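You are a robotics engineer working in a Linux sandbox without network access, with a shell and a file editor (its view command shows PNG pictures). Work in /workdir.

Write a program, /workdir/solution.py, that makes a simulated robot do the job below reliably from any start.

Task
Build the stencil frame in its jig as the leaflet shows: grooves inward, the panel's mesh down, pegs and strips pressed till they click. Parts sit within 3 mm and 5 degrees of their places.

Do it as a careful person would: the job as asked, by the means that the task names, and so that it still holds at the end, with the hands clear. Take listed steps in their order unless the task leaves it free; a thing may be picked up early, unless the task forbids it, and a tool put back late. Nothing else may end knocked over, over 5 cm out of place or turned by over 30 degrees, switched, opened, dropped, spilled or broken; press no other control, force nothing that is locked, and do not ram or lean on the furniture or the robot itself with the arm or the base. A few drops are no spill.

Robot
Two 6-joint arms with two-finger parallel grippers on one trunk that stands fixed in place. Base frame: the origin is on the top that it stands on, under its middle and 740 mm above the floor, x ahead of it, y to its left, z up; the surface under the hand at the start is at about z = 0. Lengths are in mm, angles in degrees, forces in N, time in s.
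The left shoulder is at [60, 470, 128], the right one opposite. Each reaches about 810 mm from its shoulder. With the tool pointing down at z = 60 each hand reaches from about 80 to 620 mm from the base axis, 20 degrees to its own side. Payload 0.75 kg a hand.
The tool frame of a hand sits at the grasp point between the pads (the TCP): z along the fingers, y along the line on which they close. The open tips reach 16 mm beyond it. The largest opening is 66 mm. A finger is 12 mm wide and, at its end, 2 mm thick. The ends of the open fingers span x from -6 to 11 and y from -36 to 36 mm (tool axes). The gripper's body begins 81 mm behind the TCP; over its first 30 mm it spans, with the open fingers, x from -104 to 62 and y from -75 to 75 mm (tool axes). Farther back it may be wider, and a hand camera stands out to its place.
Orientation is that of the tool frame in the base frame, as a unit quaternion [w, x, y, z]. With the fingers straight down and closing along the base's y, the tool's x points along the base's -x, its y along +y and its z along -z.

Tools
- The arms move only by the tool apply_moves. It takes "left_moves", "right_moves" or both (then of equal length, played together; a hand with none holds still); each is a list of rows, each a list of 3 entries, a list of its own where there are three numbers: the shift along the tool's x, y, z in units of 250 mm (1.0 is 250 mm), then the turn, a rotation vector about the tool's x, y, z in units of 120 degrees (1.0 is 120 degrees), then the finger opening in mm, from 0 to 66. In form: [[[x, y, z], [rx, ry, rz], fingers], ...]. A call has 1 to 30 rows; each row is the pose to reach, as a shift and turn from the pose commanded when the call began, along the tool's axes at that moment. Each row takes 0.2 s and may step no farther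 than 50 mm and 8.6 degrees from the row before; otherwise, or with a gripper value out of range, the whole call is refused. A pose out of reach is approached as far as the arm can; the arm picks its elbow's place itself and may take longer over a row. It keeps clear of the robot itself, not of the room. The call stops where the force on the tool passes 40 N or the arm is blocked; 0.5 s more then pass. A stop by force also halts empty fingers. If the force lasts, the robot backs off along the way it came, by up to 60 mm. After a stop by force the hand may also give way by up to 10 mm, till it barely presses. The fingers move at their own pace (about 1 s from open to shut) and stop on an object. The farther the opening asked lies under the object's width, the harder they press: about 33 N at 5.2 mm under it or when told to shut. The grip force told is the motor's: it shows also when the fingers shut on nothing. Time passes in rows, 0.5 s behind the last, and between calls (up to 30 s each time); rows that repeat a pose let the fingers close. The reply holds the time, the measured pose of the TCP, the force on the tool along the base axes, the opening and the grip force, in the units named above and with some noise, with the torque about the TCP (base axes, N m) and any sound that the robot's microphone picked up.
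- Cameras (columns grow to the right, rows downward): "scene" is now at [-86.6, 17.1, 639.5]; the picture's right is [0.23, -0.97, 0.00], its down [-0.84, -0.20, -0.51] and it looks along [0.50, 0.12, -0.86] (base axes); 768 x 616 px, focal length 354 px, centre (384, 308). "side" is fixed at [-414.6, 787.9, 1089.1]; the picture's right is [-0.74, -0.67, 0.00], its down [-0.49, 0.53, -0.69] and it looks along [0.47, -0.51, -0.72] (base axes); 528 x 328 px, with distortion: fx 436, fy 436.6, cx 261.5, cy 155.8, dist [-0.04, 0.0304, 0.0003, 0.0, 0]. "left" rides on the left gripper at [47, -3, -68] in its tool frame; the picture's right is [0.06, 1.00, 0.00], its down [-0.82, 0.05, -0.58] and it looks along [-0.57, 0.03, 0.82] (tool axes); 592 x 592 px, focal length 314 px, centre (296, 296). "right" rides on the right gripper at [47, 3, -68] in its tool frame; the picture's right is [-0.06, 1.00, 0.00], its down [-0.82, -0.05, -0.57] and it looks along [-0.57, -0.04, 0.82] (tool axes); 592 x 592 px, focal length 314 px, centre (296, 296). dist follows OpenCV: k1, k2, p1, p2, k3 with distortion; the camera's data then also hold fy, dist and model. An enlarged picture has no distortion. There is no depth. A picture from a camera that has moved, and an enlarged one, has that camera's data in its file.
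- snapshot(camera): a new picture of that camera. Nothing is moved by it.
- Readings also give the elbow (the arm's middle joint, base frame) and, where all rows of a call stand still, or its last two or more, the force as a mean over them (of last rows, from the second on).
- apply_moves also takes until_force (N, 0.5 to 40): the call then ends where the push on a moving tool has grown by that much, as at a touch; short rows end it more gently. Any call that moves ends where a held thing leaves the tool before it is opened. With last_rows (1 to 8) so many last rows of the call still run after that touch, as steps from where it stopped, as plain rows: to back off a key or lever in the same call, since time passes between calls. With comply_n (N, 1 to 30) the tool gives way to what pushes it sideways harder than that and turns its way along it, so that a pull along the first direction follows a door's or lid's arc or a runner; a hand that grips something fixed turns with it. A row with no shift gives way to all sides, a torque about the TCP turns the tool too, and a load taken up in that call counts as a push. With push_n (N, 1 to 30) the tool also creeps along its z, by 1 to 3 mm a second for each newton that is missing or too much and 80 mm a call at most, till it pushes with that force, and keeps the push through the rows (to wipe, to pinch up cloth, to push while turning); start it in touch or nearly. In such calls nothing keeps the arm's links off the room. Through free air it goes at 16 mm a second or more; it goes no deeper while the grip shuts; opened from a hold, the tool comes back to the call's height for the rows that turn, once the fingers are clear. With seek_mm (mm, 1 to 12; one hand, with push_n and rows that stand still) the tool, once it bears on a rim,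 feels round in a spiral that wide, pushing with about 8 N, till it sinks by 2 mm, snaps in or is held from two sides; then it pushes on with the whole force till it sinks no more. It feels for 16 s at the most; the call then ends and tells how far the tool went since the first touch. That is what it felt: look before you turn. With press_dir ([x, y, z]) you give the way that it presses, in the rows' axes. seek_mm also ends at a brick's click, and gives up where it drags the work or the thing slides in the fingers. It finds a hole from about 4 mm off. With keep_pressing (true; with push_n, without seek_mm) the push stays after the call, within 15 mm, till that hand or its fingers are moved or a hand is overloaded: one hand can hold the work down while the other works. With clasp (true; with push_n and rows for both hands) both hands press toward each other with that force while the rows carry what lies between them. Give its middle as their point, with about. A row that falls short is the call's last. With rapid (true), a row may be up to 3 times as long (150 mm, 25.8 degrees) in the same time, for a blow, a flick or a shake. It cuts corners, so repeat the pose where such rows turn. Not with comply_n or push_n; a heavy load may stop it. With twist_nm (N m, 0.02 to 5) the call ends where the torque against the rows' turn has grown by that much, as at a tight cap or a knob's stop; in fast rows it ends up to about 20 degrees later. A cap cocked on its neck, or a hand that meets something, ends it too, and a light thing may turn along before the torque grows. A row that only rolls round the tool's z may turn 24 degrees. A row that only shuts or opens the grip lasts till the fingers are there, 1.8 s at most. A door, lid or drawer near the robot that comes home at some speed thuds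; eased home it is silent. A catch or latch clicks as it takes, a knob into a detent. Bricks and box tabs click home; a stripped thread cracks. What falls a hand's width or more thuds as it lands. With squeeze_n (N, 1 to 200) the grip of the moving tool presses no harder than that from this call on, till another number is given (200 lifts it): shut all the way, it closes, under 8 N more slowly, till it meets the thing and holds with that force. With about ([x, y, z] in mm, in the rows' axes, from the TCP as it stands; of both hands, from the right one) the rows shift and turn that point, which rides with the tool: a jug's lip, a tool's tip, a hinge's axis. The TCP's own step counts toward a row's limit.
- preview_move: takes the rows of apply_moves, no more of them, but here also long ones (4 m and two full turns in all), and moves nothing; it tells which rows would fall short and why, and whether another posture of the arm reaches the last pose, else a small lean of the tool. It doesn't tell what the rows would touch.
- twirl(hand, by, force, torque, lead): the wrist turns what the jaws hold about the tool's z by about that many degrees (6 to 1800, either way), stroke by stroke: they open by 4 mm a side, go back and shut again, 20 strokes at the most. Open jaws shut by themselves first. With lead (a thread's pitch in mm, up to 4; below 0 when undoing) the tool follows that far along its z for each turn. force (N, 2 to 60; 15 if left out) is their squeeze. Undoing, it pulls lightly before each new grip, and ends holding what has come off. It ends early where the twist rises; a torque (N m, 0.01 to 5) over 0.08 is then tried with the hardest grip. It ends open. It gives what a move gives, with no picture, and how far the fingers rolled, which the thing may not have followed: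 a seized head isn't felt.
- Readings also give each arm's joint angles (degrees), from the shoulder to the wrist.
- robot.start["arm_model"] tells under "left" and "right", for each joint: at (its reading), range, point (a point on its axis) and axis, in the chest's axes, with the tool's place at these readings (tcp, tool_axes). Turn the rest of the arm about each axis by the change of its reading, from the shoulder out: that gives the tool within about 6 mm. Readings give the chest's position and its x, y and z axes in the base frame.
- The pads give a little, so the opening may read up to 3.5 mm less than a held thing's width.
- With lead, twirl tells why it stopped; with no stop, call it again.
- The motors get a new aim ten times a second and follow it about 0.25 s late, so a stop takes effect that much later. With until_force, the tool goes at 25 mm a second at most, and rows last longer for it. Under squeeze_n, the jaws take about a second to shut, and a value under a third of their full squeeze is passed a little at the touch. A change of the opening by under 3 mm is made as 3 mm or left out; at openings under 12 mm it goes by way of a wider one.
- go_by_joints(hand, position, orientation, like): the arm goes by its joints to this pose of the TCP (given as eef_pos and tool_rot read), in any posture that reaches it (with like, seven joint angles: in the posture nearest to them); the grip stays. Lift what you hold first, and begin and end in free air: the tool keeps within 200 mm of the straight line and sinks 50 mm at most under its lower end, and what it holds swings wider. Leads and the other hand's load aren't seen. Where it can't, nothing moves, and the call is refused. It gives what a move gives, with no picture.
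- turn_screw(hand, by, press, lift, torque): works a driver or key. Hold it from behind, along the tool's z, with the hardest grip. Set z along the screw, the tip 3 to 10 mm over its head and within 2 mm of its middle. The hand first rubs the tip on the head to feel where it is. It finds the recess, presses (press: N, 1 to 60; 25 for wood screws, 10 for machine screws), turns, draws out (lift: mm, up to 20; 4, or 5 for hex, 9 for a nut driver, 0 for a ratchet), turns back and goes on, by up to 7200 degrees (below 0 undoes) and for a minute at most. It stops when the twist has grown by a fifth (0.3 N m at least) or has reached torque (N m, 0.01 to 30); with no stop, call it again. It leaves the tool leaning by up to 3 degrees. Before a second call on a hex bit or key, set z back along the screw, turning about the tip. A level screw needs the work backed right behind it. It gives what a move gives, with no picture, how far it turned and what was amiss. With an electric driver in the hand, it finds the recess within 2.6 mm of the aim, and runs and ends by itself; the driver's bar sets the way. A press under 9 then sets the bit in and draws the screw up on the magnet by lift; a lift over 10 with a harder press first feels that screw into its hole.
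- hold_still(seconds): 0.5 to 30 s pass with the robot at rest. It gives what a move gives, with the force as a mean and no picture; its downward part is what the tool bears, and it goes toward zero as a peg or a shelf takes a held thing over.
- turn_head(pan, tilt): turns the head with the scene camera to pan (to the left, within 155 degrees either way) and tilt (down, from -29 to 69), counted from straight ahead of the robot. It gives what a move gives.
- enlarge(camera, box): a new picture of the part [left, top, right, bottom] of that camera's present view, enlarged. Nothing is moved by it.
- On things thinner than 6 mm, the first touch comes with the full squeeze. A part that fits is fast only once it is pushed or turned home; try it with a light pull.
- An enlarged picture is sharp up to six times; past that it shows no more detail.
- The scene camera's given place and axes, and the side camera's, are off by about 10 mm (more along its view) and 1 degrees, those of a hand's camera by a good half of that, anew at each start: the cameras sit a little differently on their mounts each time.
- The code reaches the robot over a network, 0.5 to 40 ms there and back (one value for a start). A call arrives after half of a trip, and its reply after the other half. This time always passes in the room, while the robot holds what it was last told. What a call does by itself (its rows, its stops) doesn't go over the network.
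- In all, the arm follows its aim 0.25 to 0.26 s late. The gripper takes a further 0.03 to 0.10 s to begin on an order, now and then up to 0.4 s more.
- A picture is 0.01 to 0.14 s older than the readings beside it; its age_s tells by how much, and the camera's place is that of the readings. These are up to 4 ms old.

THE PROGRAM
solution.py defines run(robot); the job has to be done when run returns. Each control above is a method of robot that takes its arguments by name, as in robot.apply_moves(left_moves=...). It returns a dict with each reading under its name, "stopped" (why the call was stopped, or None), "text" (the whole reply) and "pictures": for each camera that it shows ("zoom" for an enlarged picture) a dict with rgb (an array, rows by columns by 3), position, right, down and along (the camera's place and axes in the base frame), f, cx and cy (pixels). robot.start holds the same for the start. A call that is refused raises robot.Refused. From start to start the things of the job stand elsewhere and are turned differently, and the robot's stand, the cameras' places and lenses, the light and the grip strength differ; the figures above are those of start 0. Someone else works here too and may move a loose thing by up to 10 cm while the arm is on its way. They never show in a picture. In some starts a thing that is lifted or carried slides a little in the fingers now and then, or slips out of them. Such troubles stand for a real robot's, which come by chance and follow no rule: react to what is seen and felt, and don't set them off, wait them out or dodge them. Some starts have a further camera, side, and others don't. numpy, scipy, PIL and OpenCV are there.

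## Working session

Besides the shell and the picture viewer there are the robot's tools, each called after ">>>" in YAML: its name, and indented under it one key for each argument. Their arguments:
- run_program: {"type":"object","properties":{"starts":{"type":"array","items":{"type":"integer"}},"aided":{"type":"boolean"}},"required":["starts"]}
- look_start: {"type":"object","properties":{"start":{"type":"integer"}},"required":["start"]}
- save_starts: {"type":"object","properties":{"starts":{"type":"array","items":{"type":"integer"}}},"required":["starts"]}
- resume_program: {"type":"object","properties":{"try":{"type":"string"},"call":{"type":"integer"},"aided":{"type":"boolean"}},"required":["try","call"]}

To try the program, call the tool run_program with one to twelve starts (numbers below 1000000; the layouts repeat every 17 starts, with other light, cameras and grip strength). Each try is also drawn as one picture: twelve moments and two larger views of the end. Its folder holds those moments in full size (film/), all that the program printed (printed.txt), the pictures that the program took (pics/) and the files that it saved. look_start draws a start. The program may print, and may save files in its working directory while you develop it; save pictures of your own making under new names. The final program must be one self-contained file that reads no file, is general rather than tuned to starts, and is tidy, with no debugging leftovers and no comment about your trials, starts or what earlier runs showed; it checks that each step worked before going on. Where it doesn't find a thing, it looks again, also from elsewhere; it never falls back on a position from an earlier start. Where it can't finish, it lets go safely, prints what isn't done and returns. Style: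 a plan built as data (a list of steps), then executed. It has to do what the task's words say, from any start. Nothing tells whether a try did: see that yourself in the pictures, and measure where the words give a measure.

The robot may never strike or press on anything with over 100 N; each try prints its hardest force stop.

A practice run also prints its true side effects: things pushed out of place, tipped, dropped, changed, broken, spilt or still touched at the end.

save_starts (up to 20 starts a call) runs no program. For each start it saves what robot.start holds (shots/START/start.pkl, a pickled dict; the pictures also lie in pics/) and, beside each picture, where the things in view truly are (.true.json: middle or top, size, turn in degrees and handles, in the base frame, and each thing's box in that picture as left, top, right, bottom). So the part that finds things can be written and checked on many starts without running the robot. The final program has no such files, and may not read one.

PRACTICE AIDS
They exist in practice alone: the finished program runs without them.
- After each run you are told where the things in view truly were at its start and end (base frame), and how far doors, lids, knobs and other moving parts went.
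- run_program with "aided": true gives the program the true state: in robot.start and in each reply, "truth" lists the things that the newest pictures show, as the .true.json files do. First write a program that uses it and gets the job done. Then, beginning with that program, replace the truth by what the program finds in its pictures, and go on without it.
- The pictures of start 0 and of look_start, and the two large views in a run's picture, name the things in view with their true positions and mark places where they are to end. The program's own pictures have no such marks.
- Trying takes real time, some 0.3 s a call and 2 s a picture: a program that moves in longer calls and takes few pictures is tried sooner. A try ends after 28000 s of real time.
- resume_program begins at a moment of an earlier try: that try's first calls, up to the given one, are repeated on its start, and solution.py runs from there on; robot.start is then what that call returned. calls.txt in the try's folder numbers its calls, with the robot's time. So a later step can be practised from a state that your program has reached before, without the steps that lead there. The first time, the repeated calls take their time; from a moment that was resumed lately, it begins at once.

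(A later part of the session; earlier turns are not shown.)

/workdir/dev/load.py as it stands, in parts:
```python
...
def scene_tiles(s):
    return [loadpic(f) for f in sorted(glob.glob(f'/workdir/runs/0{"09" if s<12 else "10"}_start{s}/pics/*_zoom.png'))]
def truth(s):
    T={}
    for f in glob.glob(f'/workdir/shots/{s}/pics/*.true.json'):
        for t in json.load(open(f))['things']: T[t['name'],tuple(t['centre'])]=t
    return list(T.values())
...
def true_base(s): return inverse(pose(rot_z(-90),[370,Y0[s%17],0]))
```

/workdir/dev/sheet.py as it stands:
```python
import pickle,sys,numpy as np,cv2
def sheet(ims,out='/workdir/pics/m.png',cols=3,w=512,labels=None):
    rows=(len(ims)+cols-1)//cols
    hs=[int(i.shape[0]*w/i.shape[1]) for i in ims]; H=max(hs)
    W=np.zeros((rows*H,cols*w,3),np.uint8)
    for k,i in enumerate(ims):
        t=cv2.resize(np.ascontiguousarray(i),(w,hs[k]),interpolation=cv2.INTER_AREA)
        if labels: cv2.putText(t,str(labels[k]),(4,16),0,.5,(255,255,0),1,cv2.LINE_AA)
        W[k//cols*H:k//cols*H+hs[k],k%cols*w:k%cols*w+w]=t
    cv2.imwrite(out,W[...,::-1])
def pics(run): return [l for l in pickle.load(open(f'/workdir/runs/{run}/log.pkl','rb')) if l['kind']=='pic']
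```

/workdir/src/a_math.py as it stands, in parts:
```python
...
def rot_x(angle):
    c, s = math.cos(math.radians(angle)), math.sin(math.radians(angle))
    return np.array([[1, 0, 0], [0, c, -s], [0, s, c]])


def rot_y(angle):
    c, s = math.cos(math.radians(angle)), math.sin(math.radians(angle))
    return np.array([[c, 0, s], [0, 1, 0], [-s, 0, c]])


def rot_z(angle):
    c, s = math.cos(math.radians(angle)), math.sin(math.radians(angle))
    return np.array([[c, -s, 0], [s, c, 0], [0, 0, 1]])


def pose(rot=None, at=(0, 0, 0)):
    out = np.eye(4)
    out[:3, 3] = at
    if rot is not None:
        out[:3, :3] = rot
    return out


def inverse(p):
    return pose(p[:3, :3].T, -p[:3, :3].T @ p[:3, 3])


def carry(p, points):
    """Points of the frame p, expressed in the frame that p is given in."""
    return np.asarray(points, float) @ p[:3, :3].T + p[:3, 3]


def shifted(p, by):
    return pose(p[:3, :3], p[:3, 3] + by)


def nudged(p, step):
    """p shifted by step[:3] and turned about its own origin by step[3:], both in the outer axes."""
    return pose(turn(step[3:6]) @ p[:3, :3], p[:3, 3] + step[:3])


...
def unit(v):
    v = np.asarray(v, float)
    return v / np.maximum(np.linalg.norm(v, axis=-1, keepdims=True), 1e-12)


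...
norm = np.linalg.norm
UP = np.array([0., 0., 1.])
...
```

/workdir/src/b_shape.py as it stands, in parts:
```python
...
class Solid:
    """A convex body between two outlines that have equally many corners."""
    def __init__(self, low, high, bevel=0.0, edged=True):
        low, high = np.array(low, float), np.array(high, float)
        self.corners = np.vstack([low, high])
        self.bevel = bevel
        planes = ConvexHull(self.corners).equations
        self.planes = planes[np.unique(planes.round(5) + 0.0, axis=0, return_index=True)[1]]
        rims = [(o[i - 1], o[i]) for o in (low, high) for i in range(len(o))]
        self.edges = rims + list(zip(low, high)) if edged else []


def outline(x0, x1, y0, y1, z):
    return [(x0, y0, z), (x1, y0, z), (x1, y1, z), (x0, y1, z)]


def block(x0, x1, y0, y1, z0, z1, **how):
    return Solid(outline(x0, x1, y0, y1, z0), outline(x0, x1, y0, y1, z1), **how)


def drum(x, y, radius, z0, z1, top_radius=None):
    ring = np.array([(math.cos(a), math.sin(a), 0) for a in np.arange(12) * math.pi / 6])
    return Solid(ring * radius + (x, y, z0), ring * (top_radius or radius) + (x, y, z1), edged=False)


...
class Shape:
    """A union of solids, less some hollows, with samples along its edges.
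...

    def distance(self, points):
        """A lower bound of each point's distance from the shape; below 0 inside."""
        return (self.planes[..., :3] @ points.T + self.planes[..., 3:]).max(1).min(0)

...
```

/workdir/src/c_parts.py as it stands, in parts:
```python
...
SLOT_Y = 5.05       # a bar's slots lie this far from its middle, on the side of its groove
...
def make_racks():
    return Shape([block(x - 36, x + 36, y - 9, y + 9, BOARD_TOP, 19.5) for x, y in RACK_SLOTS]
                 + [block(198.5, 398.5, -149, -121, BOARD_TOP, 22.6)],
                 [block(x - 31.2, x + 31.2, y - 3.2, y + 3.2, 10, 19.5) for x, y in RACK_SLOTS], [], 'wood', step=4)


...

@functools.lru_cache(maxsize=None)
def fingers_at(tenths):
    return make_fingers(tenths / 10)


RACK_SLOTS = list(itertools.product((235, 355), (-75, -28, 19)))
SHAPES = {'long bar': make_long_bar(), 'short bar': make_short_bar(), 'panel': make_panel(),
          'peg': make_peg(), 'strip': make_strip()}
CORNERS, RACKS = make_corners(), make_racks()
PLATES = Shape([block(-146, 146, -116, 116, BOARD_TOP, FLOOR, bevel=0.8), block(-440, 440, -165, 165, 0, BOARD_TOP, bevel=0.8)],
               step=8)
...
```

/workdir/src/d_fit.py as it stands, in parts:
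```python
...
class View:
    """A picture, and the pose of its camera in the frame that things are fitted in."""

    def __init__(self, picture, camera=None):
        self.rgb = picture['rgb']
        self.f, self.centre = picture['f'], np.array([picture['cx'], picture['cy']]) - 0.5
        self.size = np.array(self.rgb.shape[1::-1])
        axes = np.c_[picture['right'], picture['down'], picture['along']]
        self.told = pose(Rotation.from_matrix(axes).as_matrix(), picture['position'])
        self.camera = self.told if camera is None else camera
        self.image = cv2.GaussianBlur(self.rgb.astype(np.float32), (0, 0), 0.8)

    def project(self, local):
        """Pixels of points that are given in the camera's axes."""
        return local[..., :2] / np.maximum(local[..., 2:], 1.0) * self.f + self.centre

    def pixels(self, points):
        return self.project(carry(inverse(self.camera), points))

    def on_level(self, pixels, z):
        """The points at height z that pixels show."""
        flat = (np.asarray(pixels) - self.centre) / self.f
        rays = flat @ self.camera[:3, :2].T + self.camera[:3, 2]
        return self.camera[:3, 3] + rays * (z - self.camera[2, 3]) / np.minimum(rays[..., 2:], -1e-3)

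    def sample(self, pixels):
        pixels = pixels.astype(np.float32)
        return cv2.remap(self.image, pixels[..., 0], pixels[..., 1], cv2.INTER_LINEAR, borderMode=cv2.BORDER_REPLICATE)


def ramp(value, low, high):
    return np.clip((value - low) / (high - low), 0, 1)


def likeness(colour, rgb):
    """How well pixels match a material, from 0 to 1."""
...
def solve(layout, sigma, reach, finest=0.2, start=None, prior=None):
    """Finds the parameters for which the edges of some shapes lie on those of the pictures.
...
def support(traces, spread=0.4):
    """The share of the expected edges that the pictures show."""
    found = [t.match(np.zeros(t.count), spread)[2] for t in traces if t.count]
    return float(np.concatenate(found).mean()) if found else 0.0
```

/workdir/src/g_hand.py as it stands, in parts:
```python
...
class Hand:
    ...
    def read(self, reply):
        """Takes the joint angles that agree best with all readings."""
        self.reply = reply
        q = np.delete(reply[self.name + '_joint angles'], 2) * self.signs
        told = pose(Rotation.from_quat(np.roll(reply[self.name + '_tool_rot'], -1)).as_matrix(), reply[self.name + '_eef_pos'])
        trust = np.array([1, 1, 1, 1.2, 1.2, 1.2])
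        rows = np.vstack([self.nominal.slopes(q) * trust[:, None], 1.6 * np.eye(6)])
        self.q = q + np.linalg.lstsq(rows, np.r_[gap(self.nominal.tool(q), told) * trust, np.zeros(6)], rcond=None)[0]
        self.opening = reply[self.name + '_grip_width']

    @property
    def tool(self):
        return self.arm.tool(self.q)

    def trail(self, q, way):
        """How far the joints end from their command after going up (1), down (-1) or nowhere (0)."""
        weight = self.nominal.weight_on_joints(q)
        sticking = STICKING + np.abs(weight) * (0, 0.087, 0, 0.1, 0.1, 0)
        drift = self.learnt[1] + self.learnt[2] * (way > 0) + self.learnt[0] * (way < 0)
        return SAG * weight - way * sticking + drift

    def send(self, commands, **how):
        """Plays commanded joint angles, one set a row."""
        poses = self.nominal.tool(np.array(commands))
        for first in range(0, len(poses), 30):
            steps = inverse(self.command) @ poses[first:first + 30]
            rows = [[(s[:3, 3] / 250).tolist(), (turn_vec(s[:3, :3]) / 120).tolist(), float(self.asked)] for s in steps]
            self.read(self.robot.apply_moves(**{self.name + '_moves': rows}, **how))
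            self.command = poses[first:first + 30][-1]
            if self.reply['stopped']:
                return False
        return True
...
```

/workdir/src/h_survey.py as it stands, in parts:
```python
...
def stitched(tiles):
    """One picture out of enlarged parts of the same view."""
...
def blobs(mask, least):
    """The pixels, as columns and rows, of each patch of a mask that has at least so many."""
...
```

View /workdir/pics/m.png

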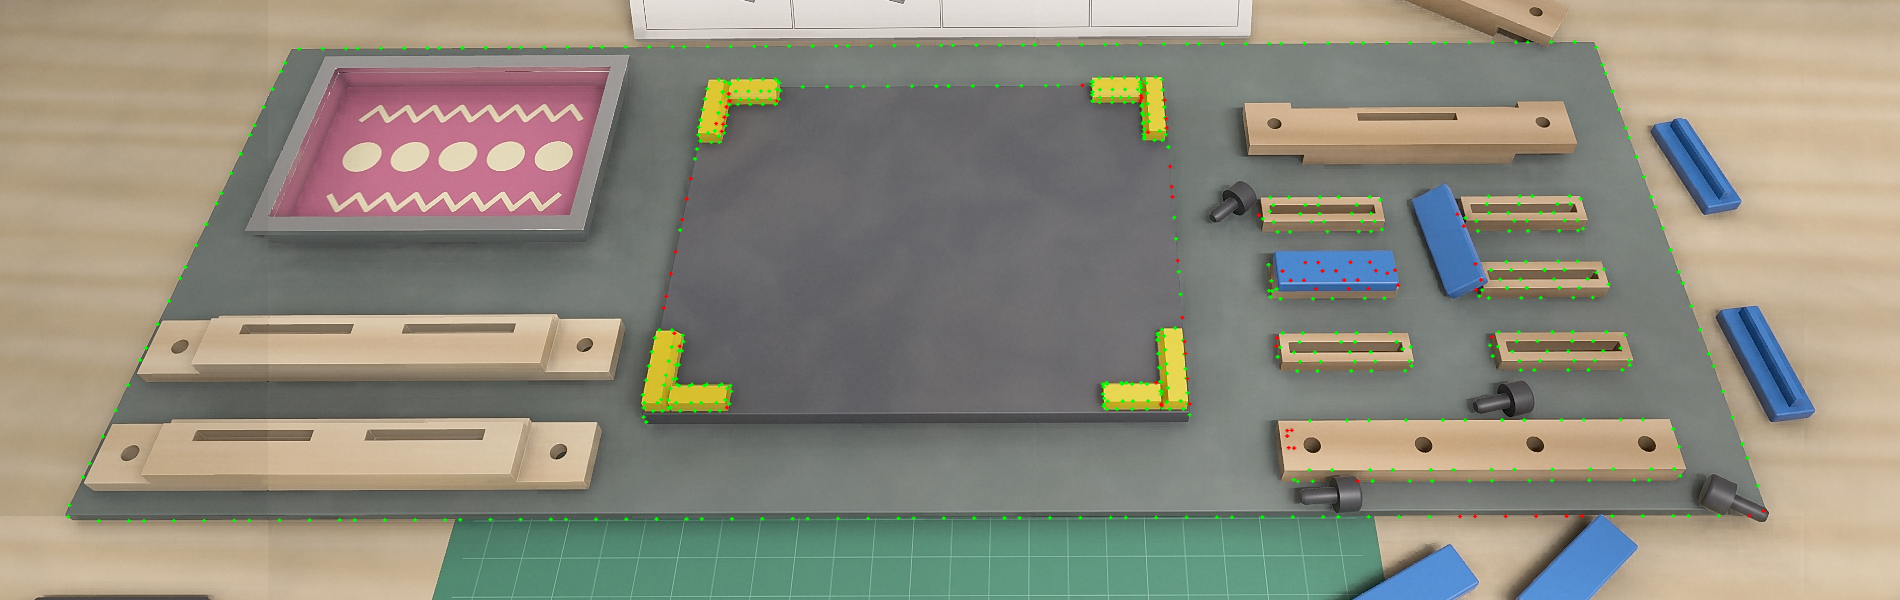

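```bash
cd /workdir && python3 - <<'E'
p='/workdir/src/c_parts.py'; s=open(p).read()
s=s.replace("block(198.5, 398.5,","block(191.5, 398.5,").replace("y + 3.2, 10, 19.5)","y + 3.2, 12, 19.5)")
s=s[:s.index('PALM = ')]+'''BACKDROP = Shape([Solid(outline(-215, 215, 177, 380, 0), outline(-215, 215, 332, 380, 265), edged=False),   # the leaflet
                  Solid(outline(-800, 800, 372, 400, 0), outline(-800, 800, 372, 400, 900), edged=False)])  # the wall
PALM = Shape([block(-22, 27, -76, 76, -112, -72), block(27, 63, -13, 13, -90, -58), block(-104, -22, -33, 33, -130, -81),
              block(-36, 36, -36, 36, -230, -112)], step=50)
PEDESTALS = Shape([drum(0, 0, 52, 0, 60), drum(-20, 0, 55, 60, 900)]
                  + [drum(60, y, radius, 0, top) for y in (-470, 470) for radius, top in ((112, 25), (80, 95), (65, 200))])
'''
open(p,'w').write(s)
p='/workdir/src/b_shape.py'; s=open(p).read()
s=s.replace("""        rims = [(o[i - 1], o[i]) for o in (low, high) for i in range(len(o))]
        self.edges = rims + list(zip(low, high)) if edged else []
""","""        self.wires = [(o[i - 1], o[i]) for o in (low, high) for i in range(len(o))] + list(zip(low, high))
        self.edges = self.wires if edged else []
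""")
s=s.replace("""    def distance(self, points):""","""    @functools.lru_cache(maxsize=None)
    def skin(self, step):
        \"\"\"Points along all edges of the solids, about a step apart.\"\"\"
        points = np.vstack([np.linspace(a, b, int(norm(b - a) / step) + 2) for s in self.solids for a, b in s.wires])
        return points[np.unique(np.floor(points / (0.5 * step) + 0.31), axis=0, return_index=True)[1]]

    def distance(self, points):""")
open(p,'w').write(s)
p='/workdir/src/a_math.py'; s=open(p).read()
s=s.replace('''def inverse(p):
    return pose(p[:3, :3].T, -p[:3, :3].T @ p[:3, 3])


def carry(p, points):
    """Points of the frame p, expressed in the frame that p is given in."""
    return np.asarray(points, float) @ p[:3, :3].T + p[:3, 3]


def shifted(p, by):
    return pose(p[:3, :3], p[:3, 3] + by)
''','''def inverse(p):
    out = p.copy()
    out[..., :3, :3] = np.swapaxes(p[..., :3, :3], -1, -2)
    out[..., :3, 3:] = -out[..., :3, :3] @ p[..., :3, 3:]
    return out


def carry(p, points):
    """Points of the frame p, or of each of a stack of frames, expressed in the frame that p is given in."""
    return np.asarray(points, float) @ np.swapaxes(p[..., :3, :3], -1, -2) + (p[:, None, :3, 3] if p.ndim > 2 else p[:3, 3])


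def shifted(p, by):
    out = p.copy()
    out[..., :3, 3] += by
    return out
''')
open(p,'w').write(s)
E
cat > src/f_terrain.py <<'E'
# ---------------------------------------------------------------- what stands on the table

class Terrain:
    """The height of everything on the table, for each square millimetre of the jig's frame."""

    CORNER, CELLS = np.array([-900, -560]), np.array([1800, 980])

    def __init__(self, height=None):
        self.height = np.zeros(self.CELLS, np.float32) if height is None else height

    def _column(self, solid, at):
        """The cells under a solid, and its top over each; NaN beside it."""
        corners = carry(at, solid.corners)[:, :2] - self.CORNER
        low = np.clip(np.floor(corners.min(0)), 0, self.CELLS).astype(int)
        high = np.clip(np.ceil(corners.max(0)), 0, self.CELLS).astype(int)
        x, y = np.ogrid[low[0]:high[0], low[1]:high[1]]
        x, y = x + self.CORNER[0] + 0.5, y + self.CORNER[1] + 0.5
        top, bottom = np.inf, -np.inf
        for a, b, c, d in solid.planes @ inverse(at):
            level = -(a * x + b * y + d) / math.copysign(max(abs(c), 1e-6), c)
            top, bottom = (np.minimum(top, level), bottom) if math.copysign(1, c) > 0 else (top, np.maximum(bottom, level))
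        return self.height[low[0]:high[0], low[1]:high[1]], np.where(top >= bottom, top, np.nan)

    def plus(self, bodies):
        """This terrain with more shapes, each at its pose, on it."""
        out = Terrain(self.height.copy())
        for shape, at in bodies:
            for solid in shape.solids:
                cells, top = out._column(solid, at)
                np.fmax(cells, top, out=cells, casting='unsafe')
            for hollow in shape.hollows if at[2, 2] > 0.9 else ():
                cells, top = out._column(hollow, at)
                cells[~np.isnan(top)] = carry(at, hollow.corners)[:, 2].min()
        return out

    def grown(self, margin):
        """This terrain with everything so much wider to all sides; narrower for a margin below 0."""
        size = 2 * abs(margin) + 1
        form = cv2.getStructuringElement(cv2.MORPH_ELLIPSE if size < 10 else cv2.MORPH_RECT, (size, size))
        return Terrain((cv2.dilate if margin > 0 else cv2.erode)(self.height, form))

    def clearance(self, points):
        """How high the nearest of some points, or of each row of points, is over the terrain."""
        x = np.clip(points[..., 0] - self.CORNER[0], 0, self.CELLS[0] - 1).astype(np.intp)
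        y = np.clip(points[..., 1] - self.CORNER[1], 0, self.CELLS[1] - 1).astype(np.intp)
        return (points[..., 2] - self.height[x, y]).min(-1)

    def dropped(self, shape, at, way, reach=45):
        """The pose at which a shape meets the terrain if it comes along a way through the given pose."""
        steps = np.arange(-reach, reach, 0.5)
        touching = self.clearance(carry(at, shape.skin(5)) + steps[:, None, None] * way) < 0
        return shifted(at, way * steps[touching.argmax()]) if touching.any() else at
E
cat > src/i_find.py <<'E'
# ---------------------------------------------------------------- finding the parts

KIT = {'long bar': 2, 'short bar': 2, 'peg': 4, 'panel': 1, 'strip': 6}
RESTING = {'long bar': [rot_x(a) for a in (0, 90, 180, 270)],
           'short bar': [rot_x(a) for a in (0, 90, 180, 270)],
           'panel': [np.eye(3)],
           'strip': [rot_x(a) for a in (0, 40, -40, 90, -90, 180)],
           'peg': [rot_y(a) for a in (92, 73, 0, 180)]}
SURE = {'long bar': 0.4, 'short bar': 0.4, 'panel': 0.3, 'strip': 0.3, 'peg': 0.25}     # least score of a true find
ORIGIN = np.eye(4)


class Part:
    """A part of the kit, with the views that show it where it is now."""

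    def __init__(self, kind, at, views=(), score=0.0):
        self.kind, self.shape, self.pose = kind, SHAPES[kind], at
        self.views, self.score = list(views), score
        self.place = None

    @property
    def body(self):
        return self.shape, self.pose

    def overlaps(self, other):
        inside = other.shape.distance(carry(inverse(other.pose) @ self.pose, self.shape.skin(5))) < 1
        return inside.mean() > 0.3 or norm(self.pose[:3, 3] - other.pose[:3, 3]) < 9


def in_sight(view, bodies, margin=0.5):
    """The bodies, and what else may hide things in a view, in the axes of its camera."""
    back = inverse(view.camera)
    return [(shape, back @ at, margin) for shape, at in bodies] + view.hiding


def fit_pose(shape, guess, views, bodies, reach, sigma=(10, 10, 10, 15, 15, 15), ground=None):
    """The pose of a shape that fits the views best, and its traces. With a ground, it rests on that."""
    near = [(s, at) for s, at in bodies if s.distance(carry(inverse(at), guess[None, :3, 3]))[0] < shape.radius + 50]
    sights = [(view, inverse(view.camera), in_sight(view, near)) for view in views]
    way = unit(guess[:3, 3] - views[-1].camera[:3, 3])
    for span in (reach, min(reach, 1.5)) if ground else (reach,):
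        if ground:
            guess = ground.dropped(shape, guess, way)
        x, _, traces = solve(lambda x: [(view, shape, back @ nudged(guess, x), hiding) for view, back, hiding in sights],
                             sigma, span, prior=(lambda x: np.array([x[:3] @ way])) if ground else None)
        guess = nudged(guess, x)
    return guess, traces


def outline_mask(view, shape, at, low, size):
    """The pixels that a shape covers in a window of a view."""
    mask = np.zeros(size[::-1], np.uint8)
    for solid in shape.solids:
        local = carry(inverse(view.camera) @ at, solid.corners)
        if local[:, 2].min() > 5:
            hull = cv2.convexHull(((view.project(local) - low) * 8).round().astype(np.int32))
            cv2.fillConvexPoly(mask, hull, 1, shift=3)
    return mask > 0


def material(view, kind, low, size):
    """Which pixels in a window of a view have the colour of a strip or a peg."""
    window = view.image[low[1]:low[1] + size[1], low[0]:low[0] + size[0]]
    return likeness(SHAPES[kind].colour, window) > 0.5 if kind == 'strip' else \
        view.dark[low[1]:low[1] + size[1], low[0]:low[0] + size[0]]


def agreement(view, kind, at, bodies):
    """How well the patch of a small part's colour in a view agrees with its outline; 1 where it is out of sight."""
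    shape = SHAPES[kind]
    box = view.pixels(carry(at, shape.box * 1.15))
    low = np.clip(box.min(0) - 2, 0, view.size).astype(int)
    size = np.clip(box.max(0) + 2, 0, view.size).astype(int) - low
    if size.min() < 6:
        return 1.0
    own, coloured = outline_mask(view, shape, at, low, size), material(view, kind, low, size)
    free, distance = np.ones_like(own), norm(at[:3, 3] - view.camera[:3, 3])
    for other, there in bodies + [(s, view.camera @ seen) for s, seen, _ in view.hiding]:
        if other is not PLATES and other.distance(carry(inverse(there), at[None, :3, 3]))[0] < distance:
            mask = outline_mask(view, other, there, low, size)
            free &= ~mask | (coloured if other.colour != shape.colour else False)
    return ((own & coloured & free).sum() + 5) / (((own | coloured) & free).sum() + 5)


def rated(kind, guess, views, bodies, reach, ground, **how):
    """The part that fits the views best near a guess, with a score from 0 to 1."""
    at, traces = fit_pose(SHAPES[kind], guess, views, bodies, reach, ground=ground, **how)
    counts = [t.count for t in traces]
    score = support(traces, 0.4) * min(1, sum(counts) / 35)
    if kind in ('strip', 'peg') and sum(counts):
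        score *= np.average([agreement(view, kind, at, bodies) for view in views], weights=counts)
    return Part(kind, at, views, score)


def long_axis(points):
    """Middle, direction in degrees, length and width of the narrowest box round some points on a level."""
    middle, (a, b), angle = cv2.minAreaRect(points[:, :2].astype(np.float32))
    return np.r_[middle, points[0, 2]], angle + (0 if a > b else 90), max(a, b), min(a, b)


def strip_guesses(view, free):
    scale = view.scale
    mask = (likeness('blue', view.image) > 0.5) & free
    mask = cv2.morphologyEx(mask.astype(np.uint8), cv2.MORPH_OPEN, disc(3 * scale))
    for patch in blobs(mask, 150 * scale ** 2):
        points = view.on_level(patch, 20)
        middle, yaw, length, width = long_axis(points)
        boxes = [(middle, yaw)]
        if length > 85 or width > 42:
            for side in (1, -1):
                end = points[np.argmax((points - middle) @ rot_z(yaw)[:, 0] * side)]
                boxes.append(long_axis(points[norm(points - end, axis=1) < 65])[:2])
        elif length < 58:
            boxes = [(middle + rot_z(a)[:, 0] * s, a) for a in (yaw, yaw + 90) for s in (-17, 17)]
        for middle, yaw in boxes:
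            yield [pose(rot_z(yaw) @ lie, middle) for lie in RESTING['strip']]


def peg_guesses(view, free):
    scale = view.scale
    heads = cv2.morphologyEx((view.dark & free).astype(np.uint8), cv2.MORPH_OPEN, disc(9.5 * scale))
    for patch in blobs(heads, 60 * scale ** 2):
        head = view.on_level(patch, 15)
        if np.ptp(head, axis=0).max() < 60:
            lies = [rot_z(yaw) @ lie for lie in RESTING['peg'][:2] for yaw in range(0, 360, 15)] + RESTING['peg'][2:]
            yield [pose(lie, head.mean(0) - lie[:, 2] * 7) for lie in lies]


def panel_guesses(view, free):
    mask = cv2.morphologyEx(((likeness('pink', view.image) > 0.5) & free).astype(np.uint8), cv2.MORPH_CLOSE, disc(4 * view.scale))
    for patch in blobs(mask, 5000 * view.scale ** 2):
        middle, yaw, _, _ = long_axis(view.on_level(patch[::5], 27))
        yield [pose(rot_z(yaw), middle - 10 * UP)]


def bar_guesses(view, free, kind):
    scale = view.scale
    red = view.image[..., 0]
    around = cv2.morphologyEx(red, cv2.MORPH_CLOSE, disc(10 * scale))
    mask = (red < 0.75 * around) & (likeness('wood', view.image) > 0.3) & free
    for patch in blobs(mask, 120 * scale ** 2):
        middle, yaw, length, width = long_axis(view.on_level(patch, 25))
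        if 50 < length < 72 and width < 11:
            yield [pose(rot_z(yaw + flip), middle) @ pose(at=(x, -SLOT_Y, -10))
                   for flip in (0, 180) for x in ((-45, 45) if kind == 'long bar' else (0,))]


GUESSES = {'long bar': functools.partial(bar_guesses, kind='long bar'), 'panel': panel_guesses, 'strip': strip_guesses,
           'short bar': functools.partial(bar_guesses, kind='short bar'), 'peg': peg_guesses}


def best_of(kind, guesses, views, bodies, ground):
    """The best fit that any of some guesses leads to."""
    way = unit(guesses[0][:3, 3] - views[-1].camera[:3, 3])
    guesses = [ground.dropped(SHAPES[kind], guess, way) for guess in guesses]
    if len(guesses) > 8:
        guesses = sorted(guesses, key=lambda g: -np.prod([agreement(view, kind, g, bodies) for view in views]))[:8]
    reach = {'peg': 3, 'strip': 4, 'panel': 10}.get(kind, 6)
    return max((rated(kind, guess, views, bodies, reach, ground) for guess in guesses), key=lambda part: part.score)


def search(view, kind, known, ground, scenery):
    """Parts of a kind that a view shows besides the known ones, the surest first."""
    found = []
    while sum(p.kind == kind for p in known + found) < KIT[kind]:
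        bodies = [(RACKS, ORIGIN), (CORNERS, ORIGIN)] + [p.body for p in known + found]
        taken = scenery + [p.body for p in known + found if p.shape.colour == SHAPES[kind].colour]
        free = ~np.any([outline_mask(view, s, at, 0, view.size) for s, at in taken], axis=0)
        fits = [best_of(kind, guesses, [view], bodies, ground) for guesses in GUESSES[kind](view, free)]
        before = len(found)
        for part in sorted(fits, key=lambda p: -p.score):
            if part.score > SURE[kind] and not any(part.overlaps(p) for p in known + found):
                found.append(part)
        if len(found) == before:
            break
    return found[:KIT[kind] - sum(p.kind == kind for p in known)]
E
python3 - <<'E'
p='/workdir/src/d_fit.py'; s=open(p).read()
s=s.replace('''    def __init__(self, picture, camera=None):
        self.rgb = picture['rgb']
''','''    def __init__(self, picture, camera=None, hiding=()):
        self.rgb, self.hiding = picture['rgb'], list(hiding)
''')
s=s.replace('''    def project(self, local):''','''    @property
    def scale(self):
        """About how many pixels a millimetre on the table takes."""
        return self.f * max(-self.camera[2, 2], 0.5) / max(self.camera[2, 3] - 15, 50)

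    @functools.cached_property
    def dark(self):
        """The grey pixels that are clearly darker than what lies around them."""
        r, g, b = np.moveaxis(self.image, -1, 0) + 3
        side = int(26 * self.scale) | 1
        around = cv2.morphologyEx(g, cv2.MORPH_CLOSE, np.ones((side, side), np.uint8))
        return (g < 0.8 * around) & (np.maximum(r, b) < 1.3 * g) & (g < 1.1 * r) & (g < 110)

    def project(self, local):''')
s=s.replace('''def ramp(value''','''def disc(width):
    side = max(int(width) | 1, 3)
    return cv2.getStructuringElement(cv2.MORPH_ELLIPSE, (side, side))


def ramp(value''')
open(p,'w').write(s)
E
cat > /tmp/a.py <<'E'
import sys; sys.path.insert(0,'/workdir/dev')
from load import *
ST=pickle.load(open('/workdir/dev/station.pkl','rb'))
ims=[]
for s in (2,3,8,12,16,9):
    v=View(stitched(scene_tiles(s)),ST[s][1]); c=v.pixels(np.array([340,0,10.])).astype(int)
    sl=np.s_[max(c[1]-330,0):c[1]+470,c[0]-380:c[0]+520]
    im=(255*(v.rgb/255.)**.6).astype(np.uint8); e=v.dark^(cv2.erode(v.dark.astype(np.uint8),np.ones((3,3)))>0); im[e]=(255,0,0)
    ims.append(im[sl])
sheet(ims,cols=3,w=660)
E
python3 /tmp/a.py
```

```text
(no output)
```

View /workdir/pics/m.png

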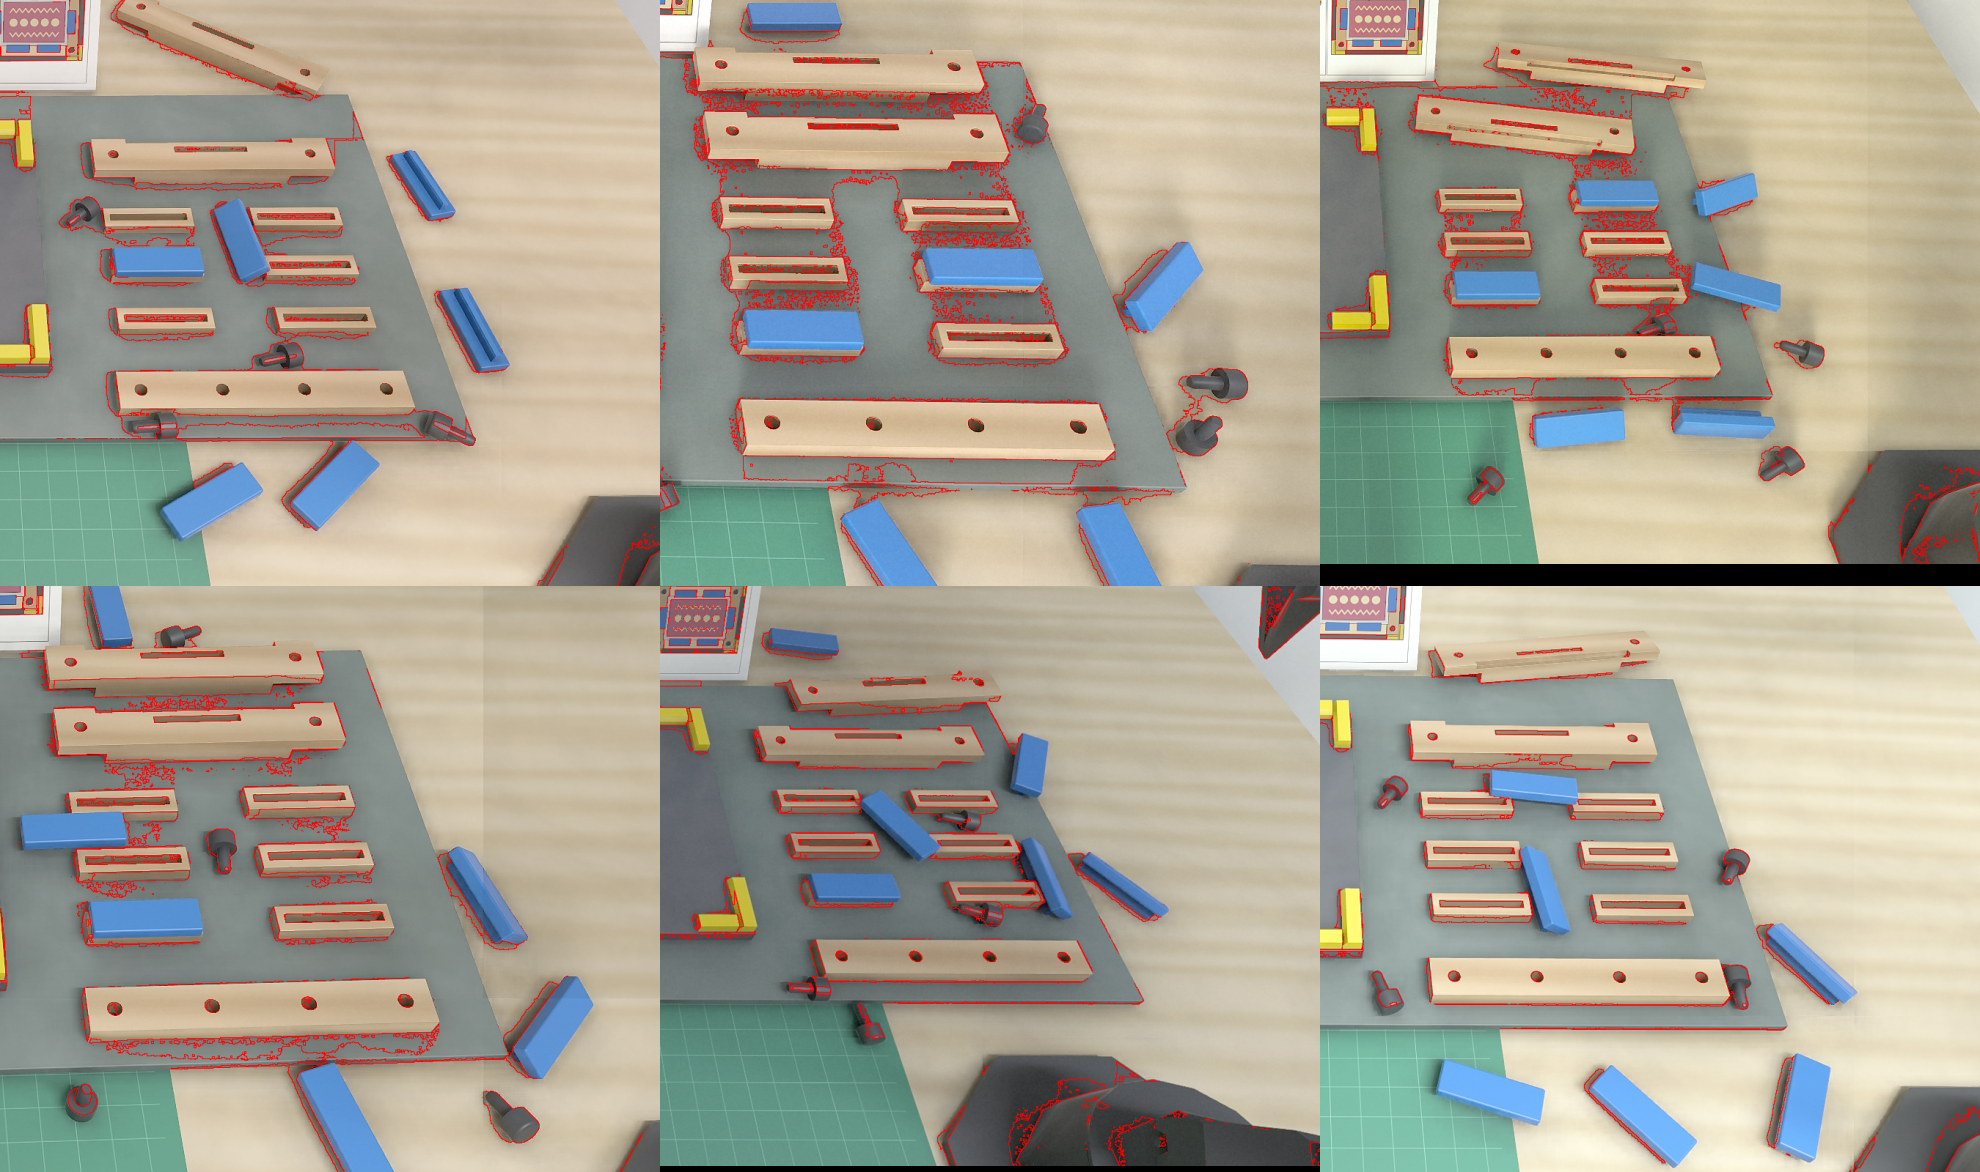

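```bash
cd /workdir && cat > /tmp/a.py <<'E'
import sys; sys.path.insert(0,'/workdir/dev')
from load import *
ST=pickle.load(open('/workdir/dev/station.pkl','rb'))
def ch(v,pts):
    c=v.sample(v.pixels(np.array(pts,float))[None])[0]+1; c=np.median(c,0); return np.array([100*np.log(c[0]/c[1]),100*np.log(c[2]/c[1]),c[1]]).round().astype(int)
g=np.array([(a,b,0) for a in range(-4,5) for b in range(-4,5)])
ims=[]
for s in range(17):
    v=View(stitched(scene_tiles(s)),ST[s][1]); B=true_base(s)
    pegs=[ch(v,carry(B,[t['centre']])+g*.5) for t in truth(s) if 'peg' in t['name']]
    print(s,'jig',ch(v,g*10+[0,0,23]),'board',ch(v,g*(20,2,1)+[0,-140,9]),'pegs',*pegs)
    if s in (2,3,8,12,16,9):
        c=v.pixels(np.array([340,0,10.])).astype(int); sl=np.s_[max(c[1]-330,0):c[1]+470,c[0]-380:c[0]+520]
        I=cv2.GaussianBlur(v.image,(0,0),1)+2; j=ch(v,g*10+[0,0,23])/100
        u=np.log(I[...,0]/I[...,1])-j[0]; w=np.log(I[...,2]/I[...,1])-j[1]
        ims.append(np.clip(np.stack([128+u*500,128+0*u,128+w*500],-1),0,255).astype(np.uint8)[sl])
sheet(ims,cols=3,w=500)
E
python3 /tmp/a.py
```

```text
0 jig [ 1  0 72] board [ -8 -11  96] pegs [ 1 -1 63] [ 0 -4 65] [ 1 -4 58] [ 5 -4 33]
1 jig [-2  5 82] board [-10  -5 108] pegs [-1  5 53] [-1  4 77] [ 0  3 68] [ 0  3 50]
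2 jig [ 1  5 73] board [-7 -6 97] pegs [ 2  4 80] [ 2  3 79] [ 3  4 59] [ 3  4 64]
3 jig [-2  5 74] board [-12  -6  96] pegs [-3  5 47] [-1  3 56] [-3  5 62] [-1  6 45]
4 jig [-2  0 62] board [-9 -9 84] pegs [ 0 -1 66] [ 0  1 53] [ -3 -10  32] [  8 -14  30]
5 jig [-3  3 87] board [-12  -7 112] pegs [-2  2 69] [-2  3 59] [-1  1 87] [ 1  1 42]
6 jig [ 0  3 83] board [ -7  -7 110] pegs [ 1  0 49] [ 1  1 96] [ 1  3 59] [ 12 -15  29]
7 jig [ 5 -3 81] board [ -2 -12 106] pegs [ 6 -3 71] [ 6 -4 78] [ 8 -2 62] [ 7 -4 71]
8 jig [-4 -3 71] board [-13 -14  94] pegs [-6 -2 49] [-4 -4 64] [-4 -1 56] [-4 -5 52]
9 jig [-7  7 93] board [-15  -4 123] pegs [-6  5 60] [-6  6 66] [-6  6 55] [-5  5 44]
10 jig [-1 -1 71] board [ -9 -10  93] pegs [-1 -3 54] [ 1 -2 40] [ 0 -3 56] [ 1 -2 51]
11 jig [-9  7 67] board [-16  -4  90] pegs [-8  5 64] [-7  6 63] [-7  4 65] [-7  5 39]
12 jig [-4  6 70] board [-12  -5  93] pegs [-15   0  42] [-3  4 69] [-2  3 43] [-4  4 40]
13 jig [ 3 -1 84] board [ -6 -11 108] pegs [ 5 -2 60] [ 5 -5 84] [ 5 -3 68] [ 9 -7 38]
14 jig [-1 -2 76] board [ -8 -12 106] pegs [ 1 -4 70] [ 2 -4 60] [  6 -16  30] [ 1 -5 58]
15 jig [ 4 -8 68] board [ -4 -19  91] pegs [ 6 -9 52] [  5 -13  64] [  6 -10  68] [  9 -12  33]
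16 jig [-8 10 57] board [-16   1  76] pegs [-7  9 52] [-6  8 62] [-9 10 28] [-6  8 56]
```

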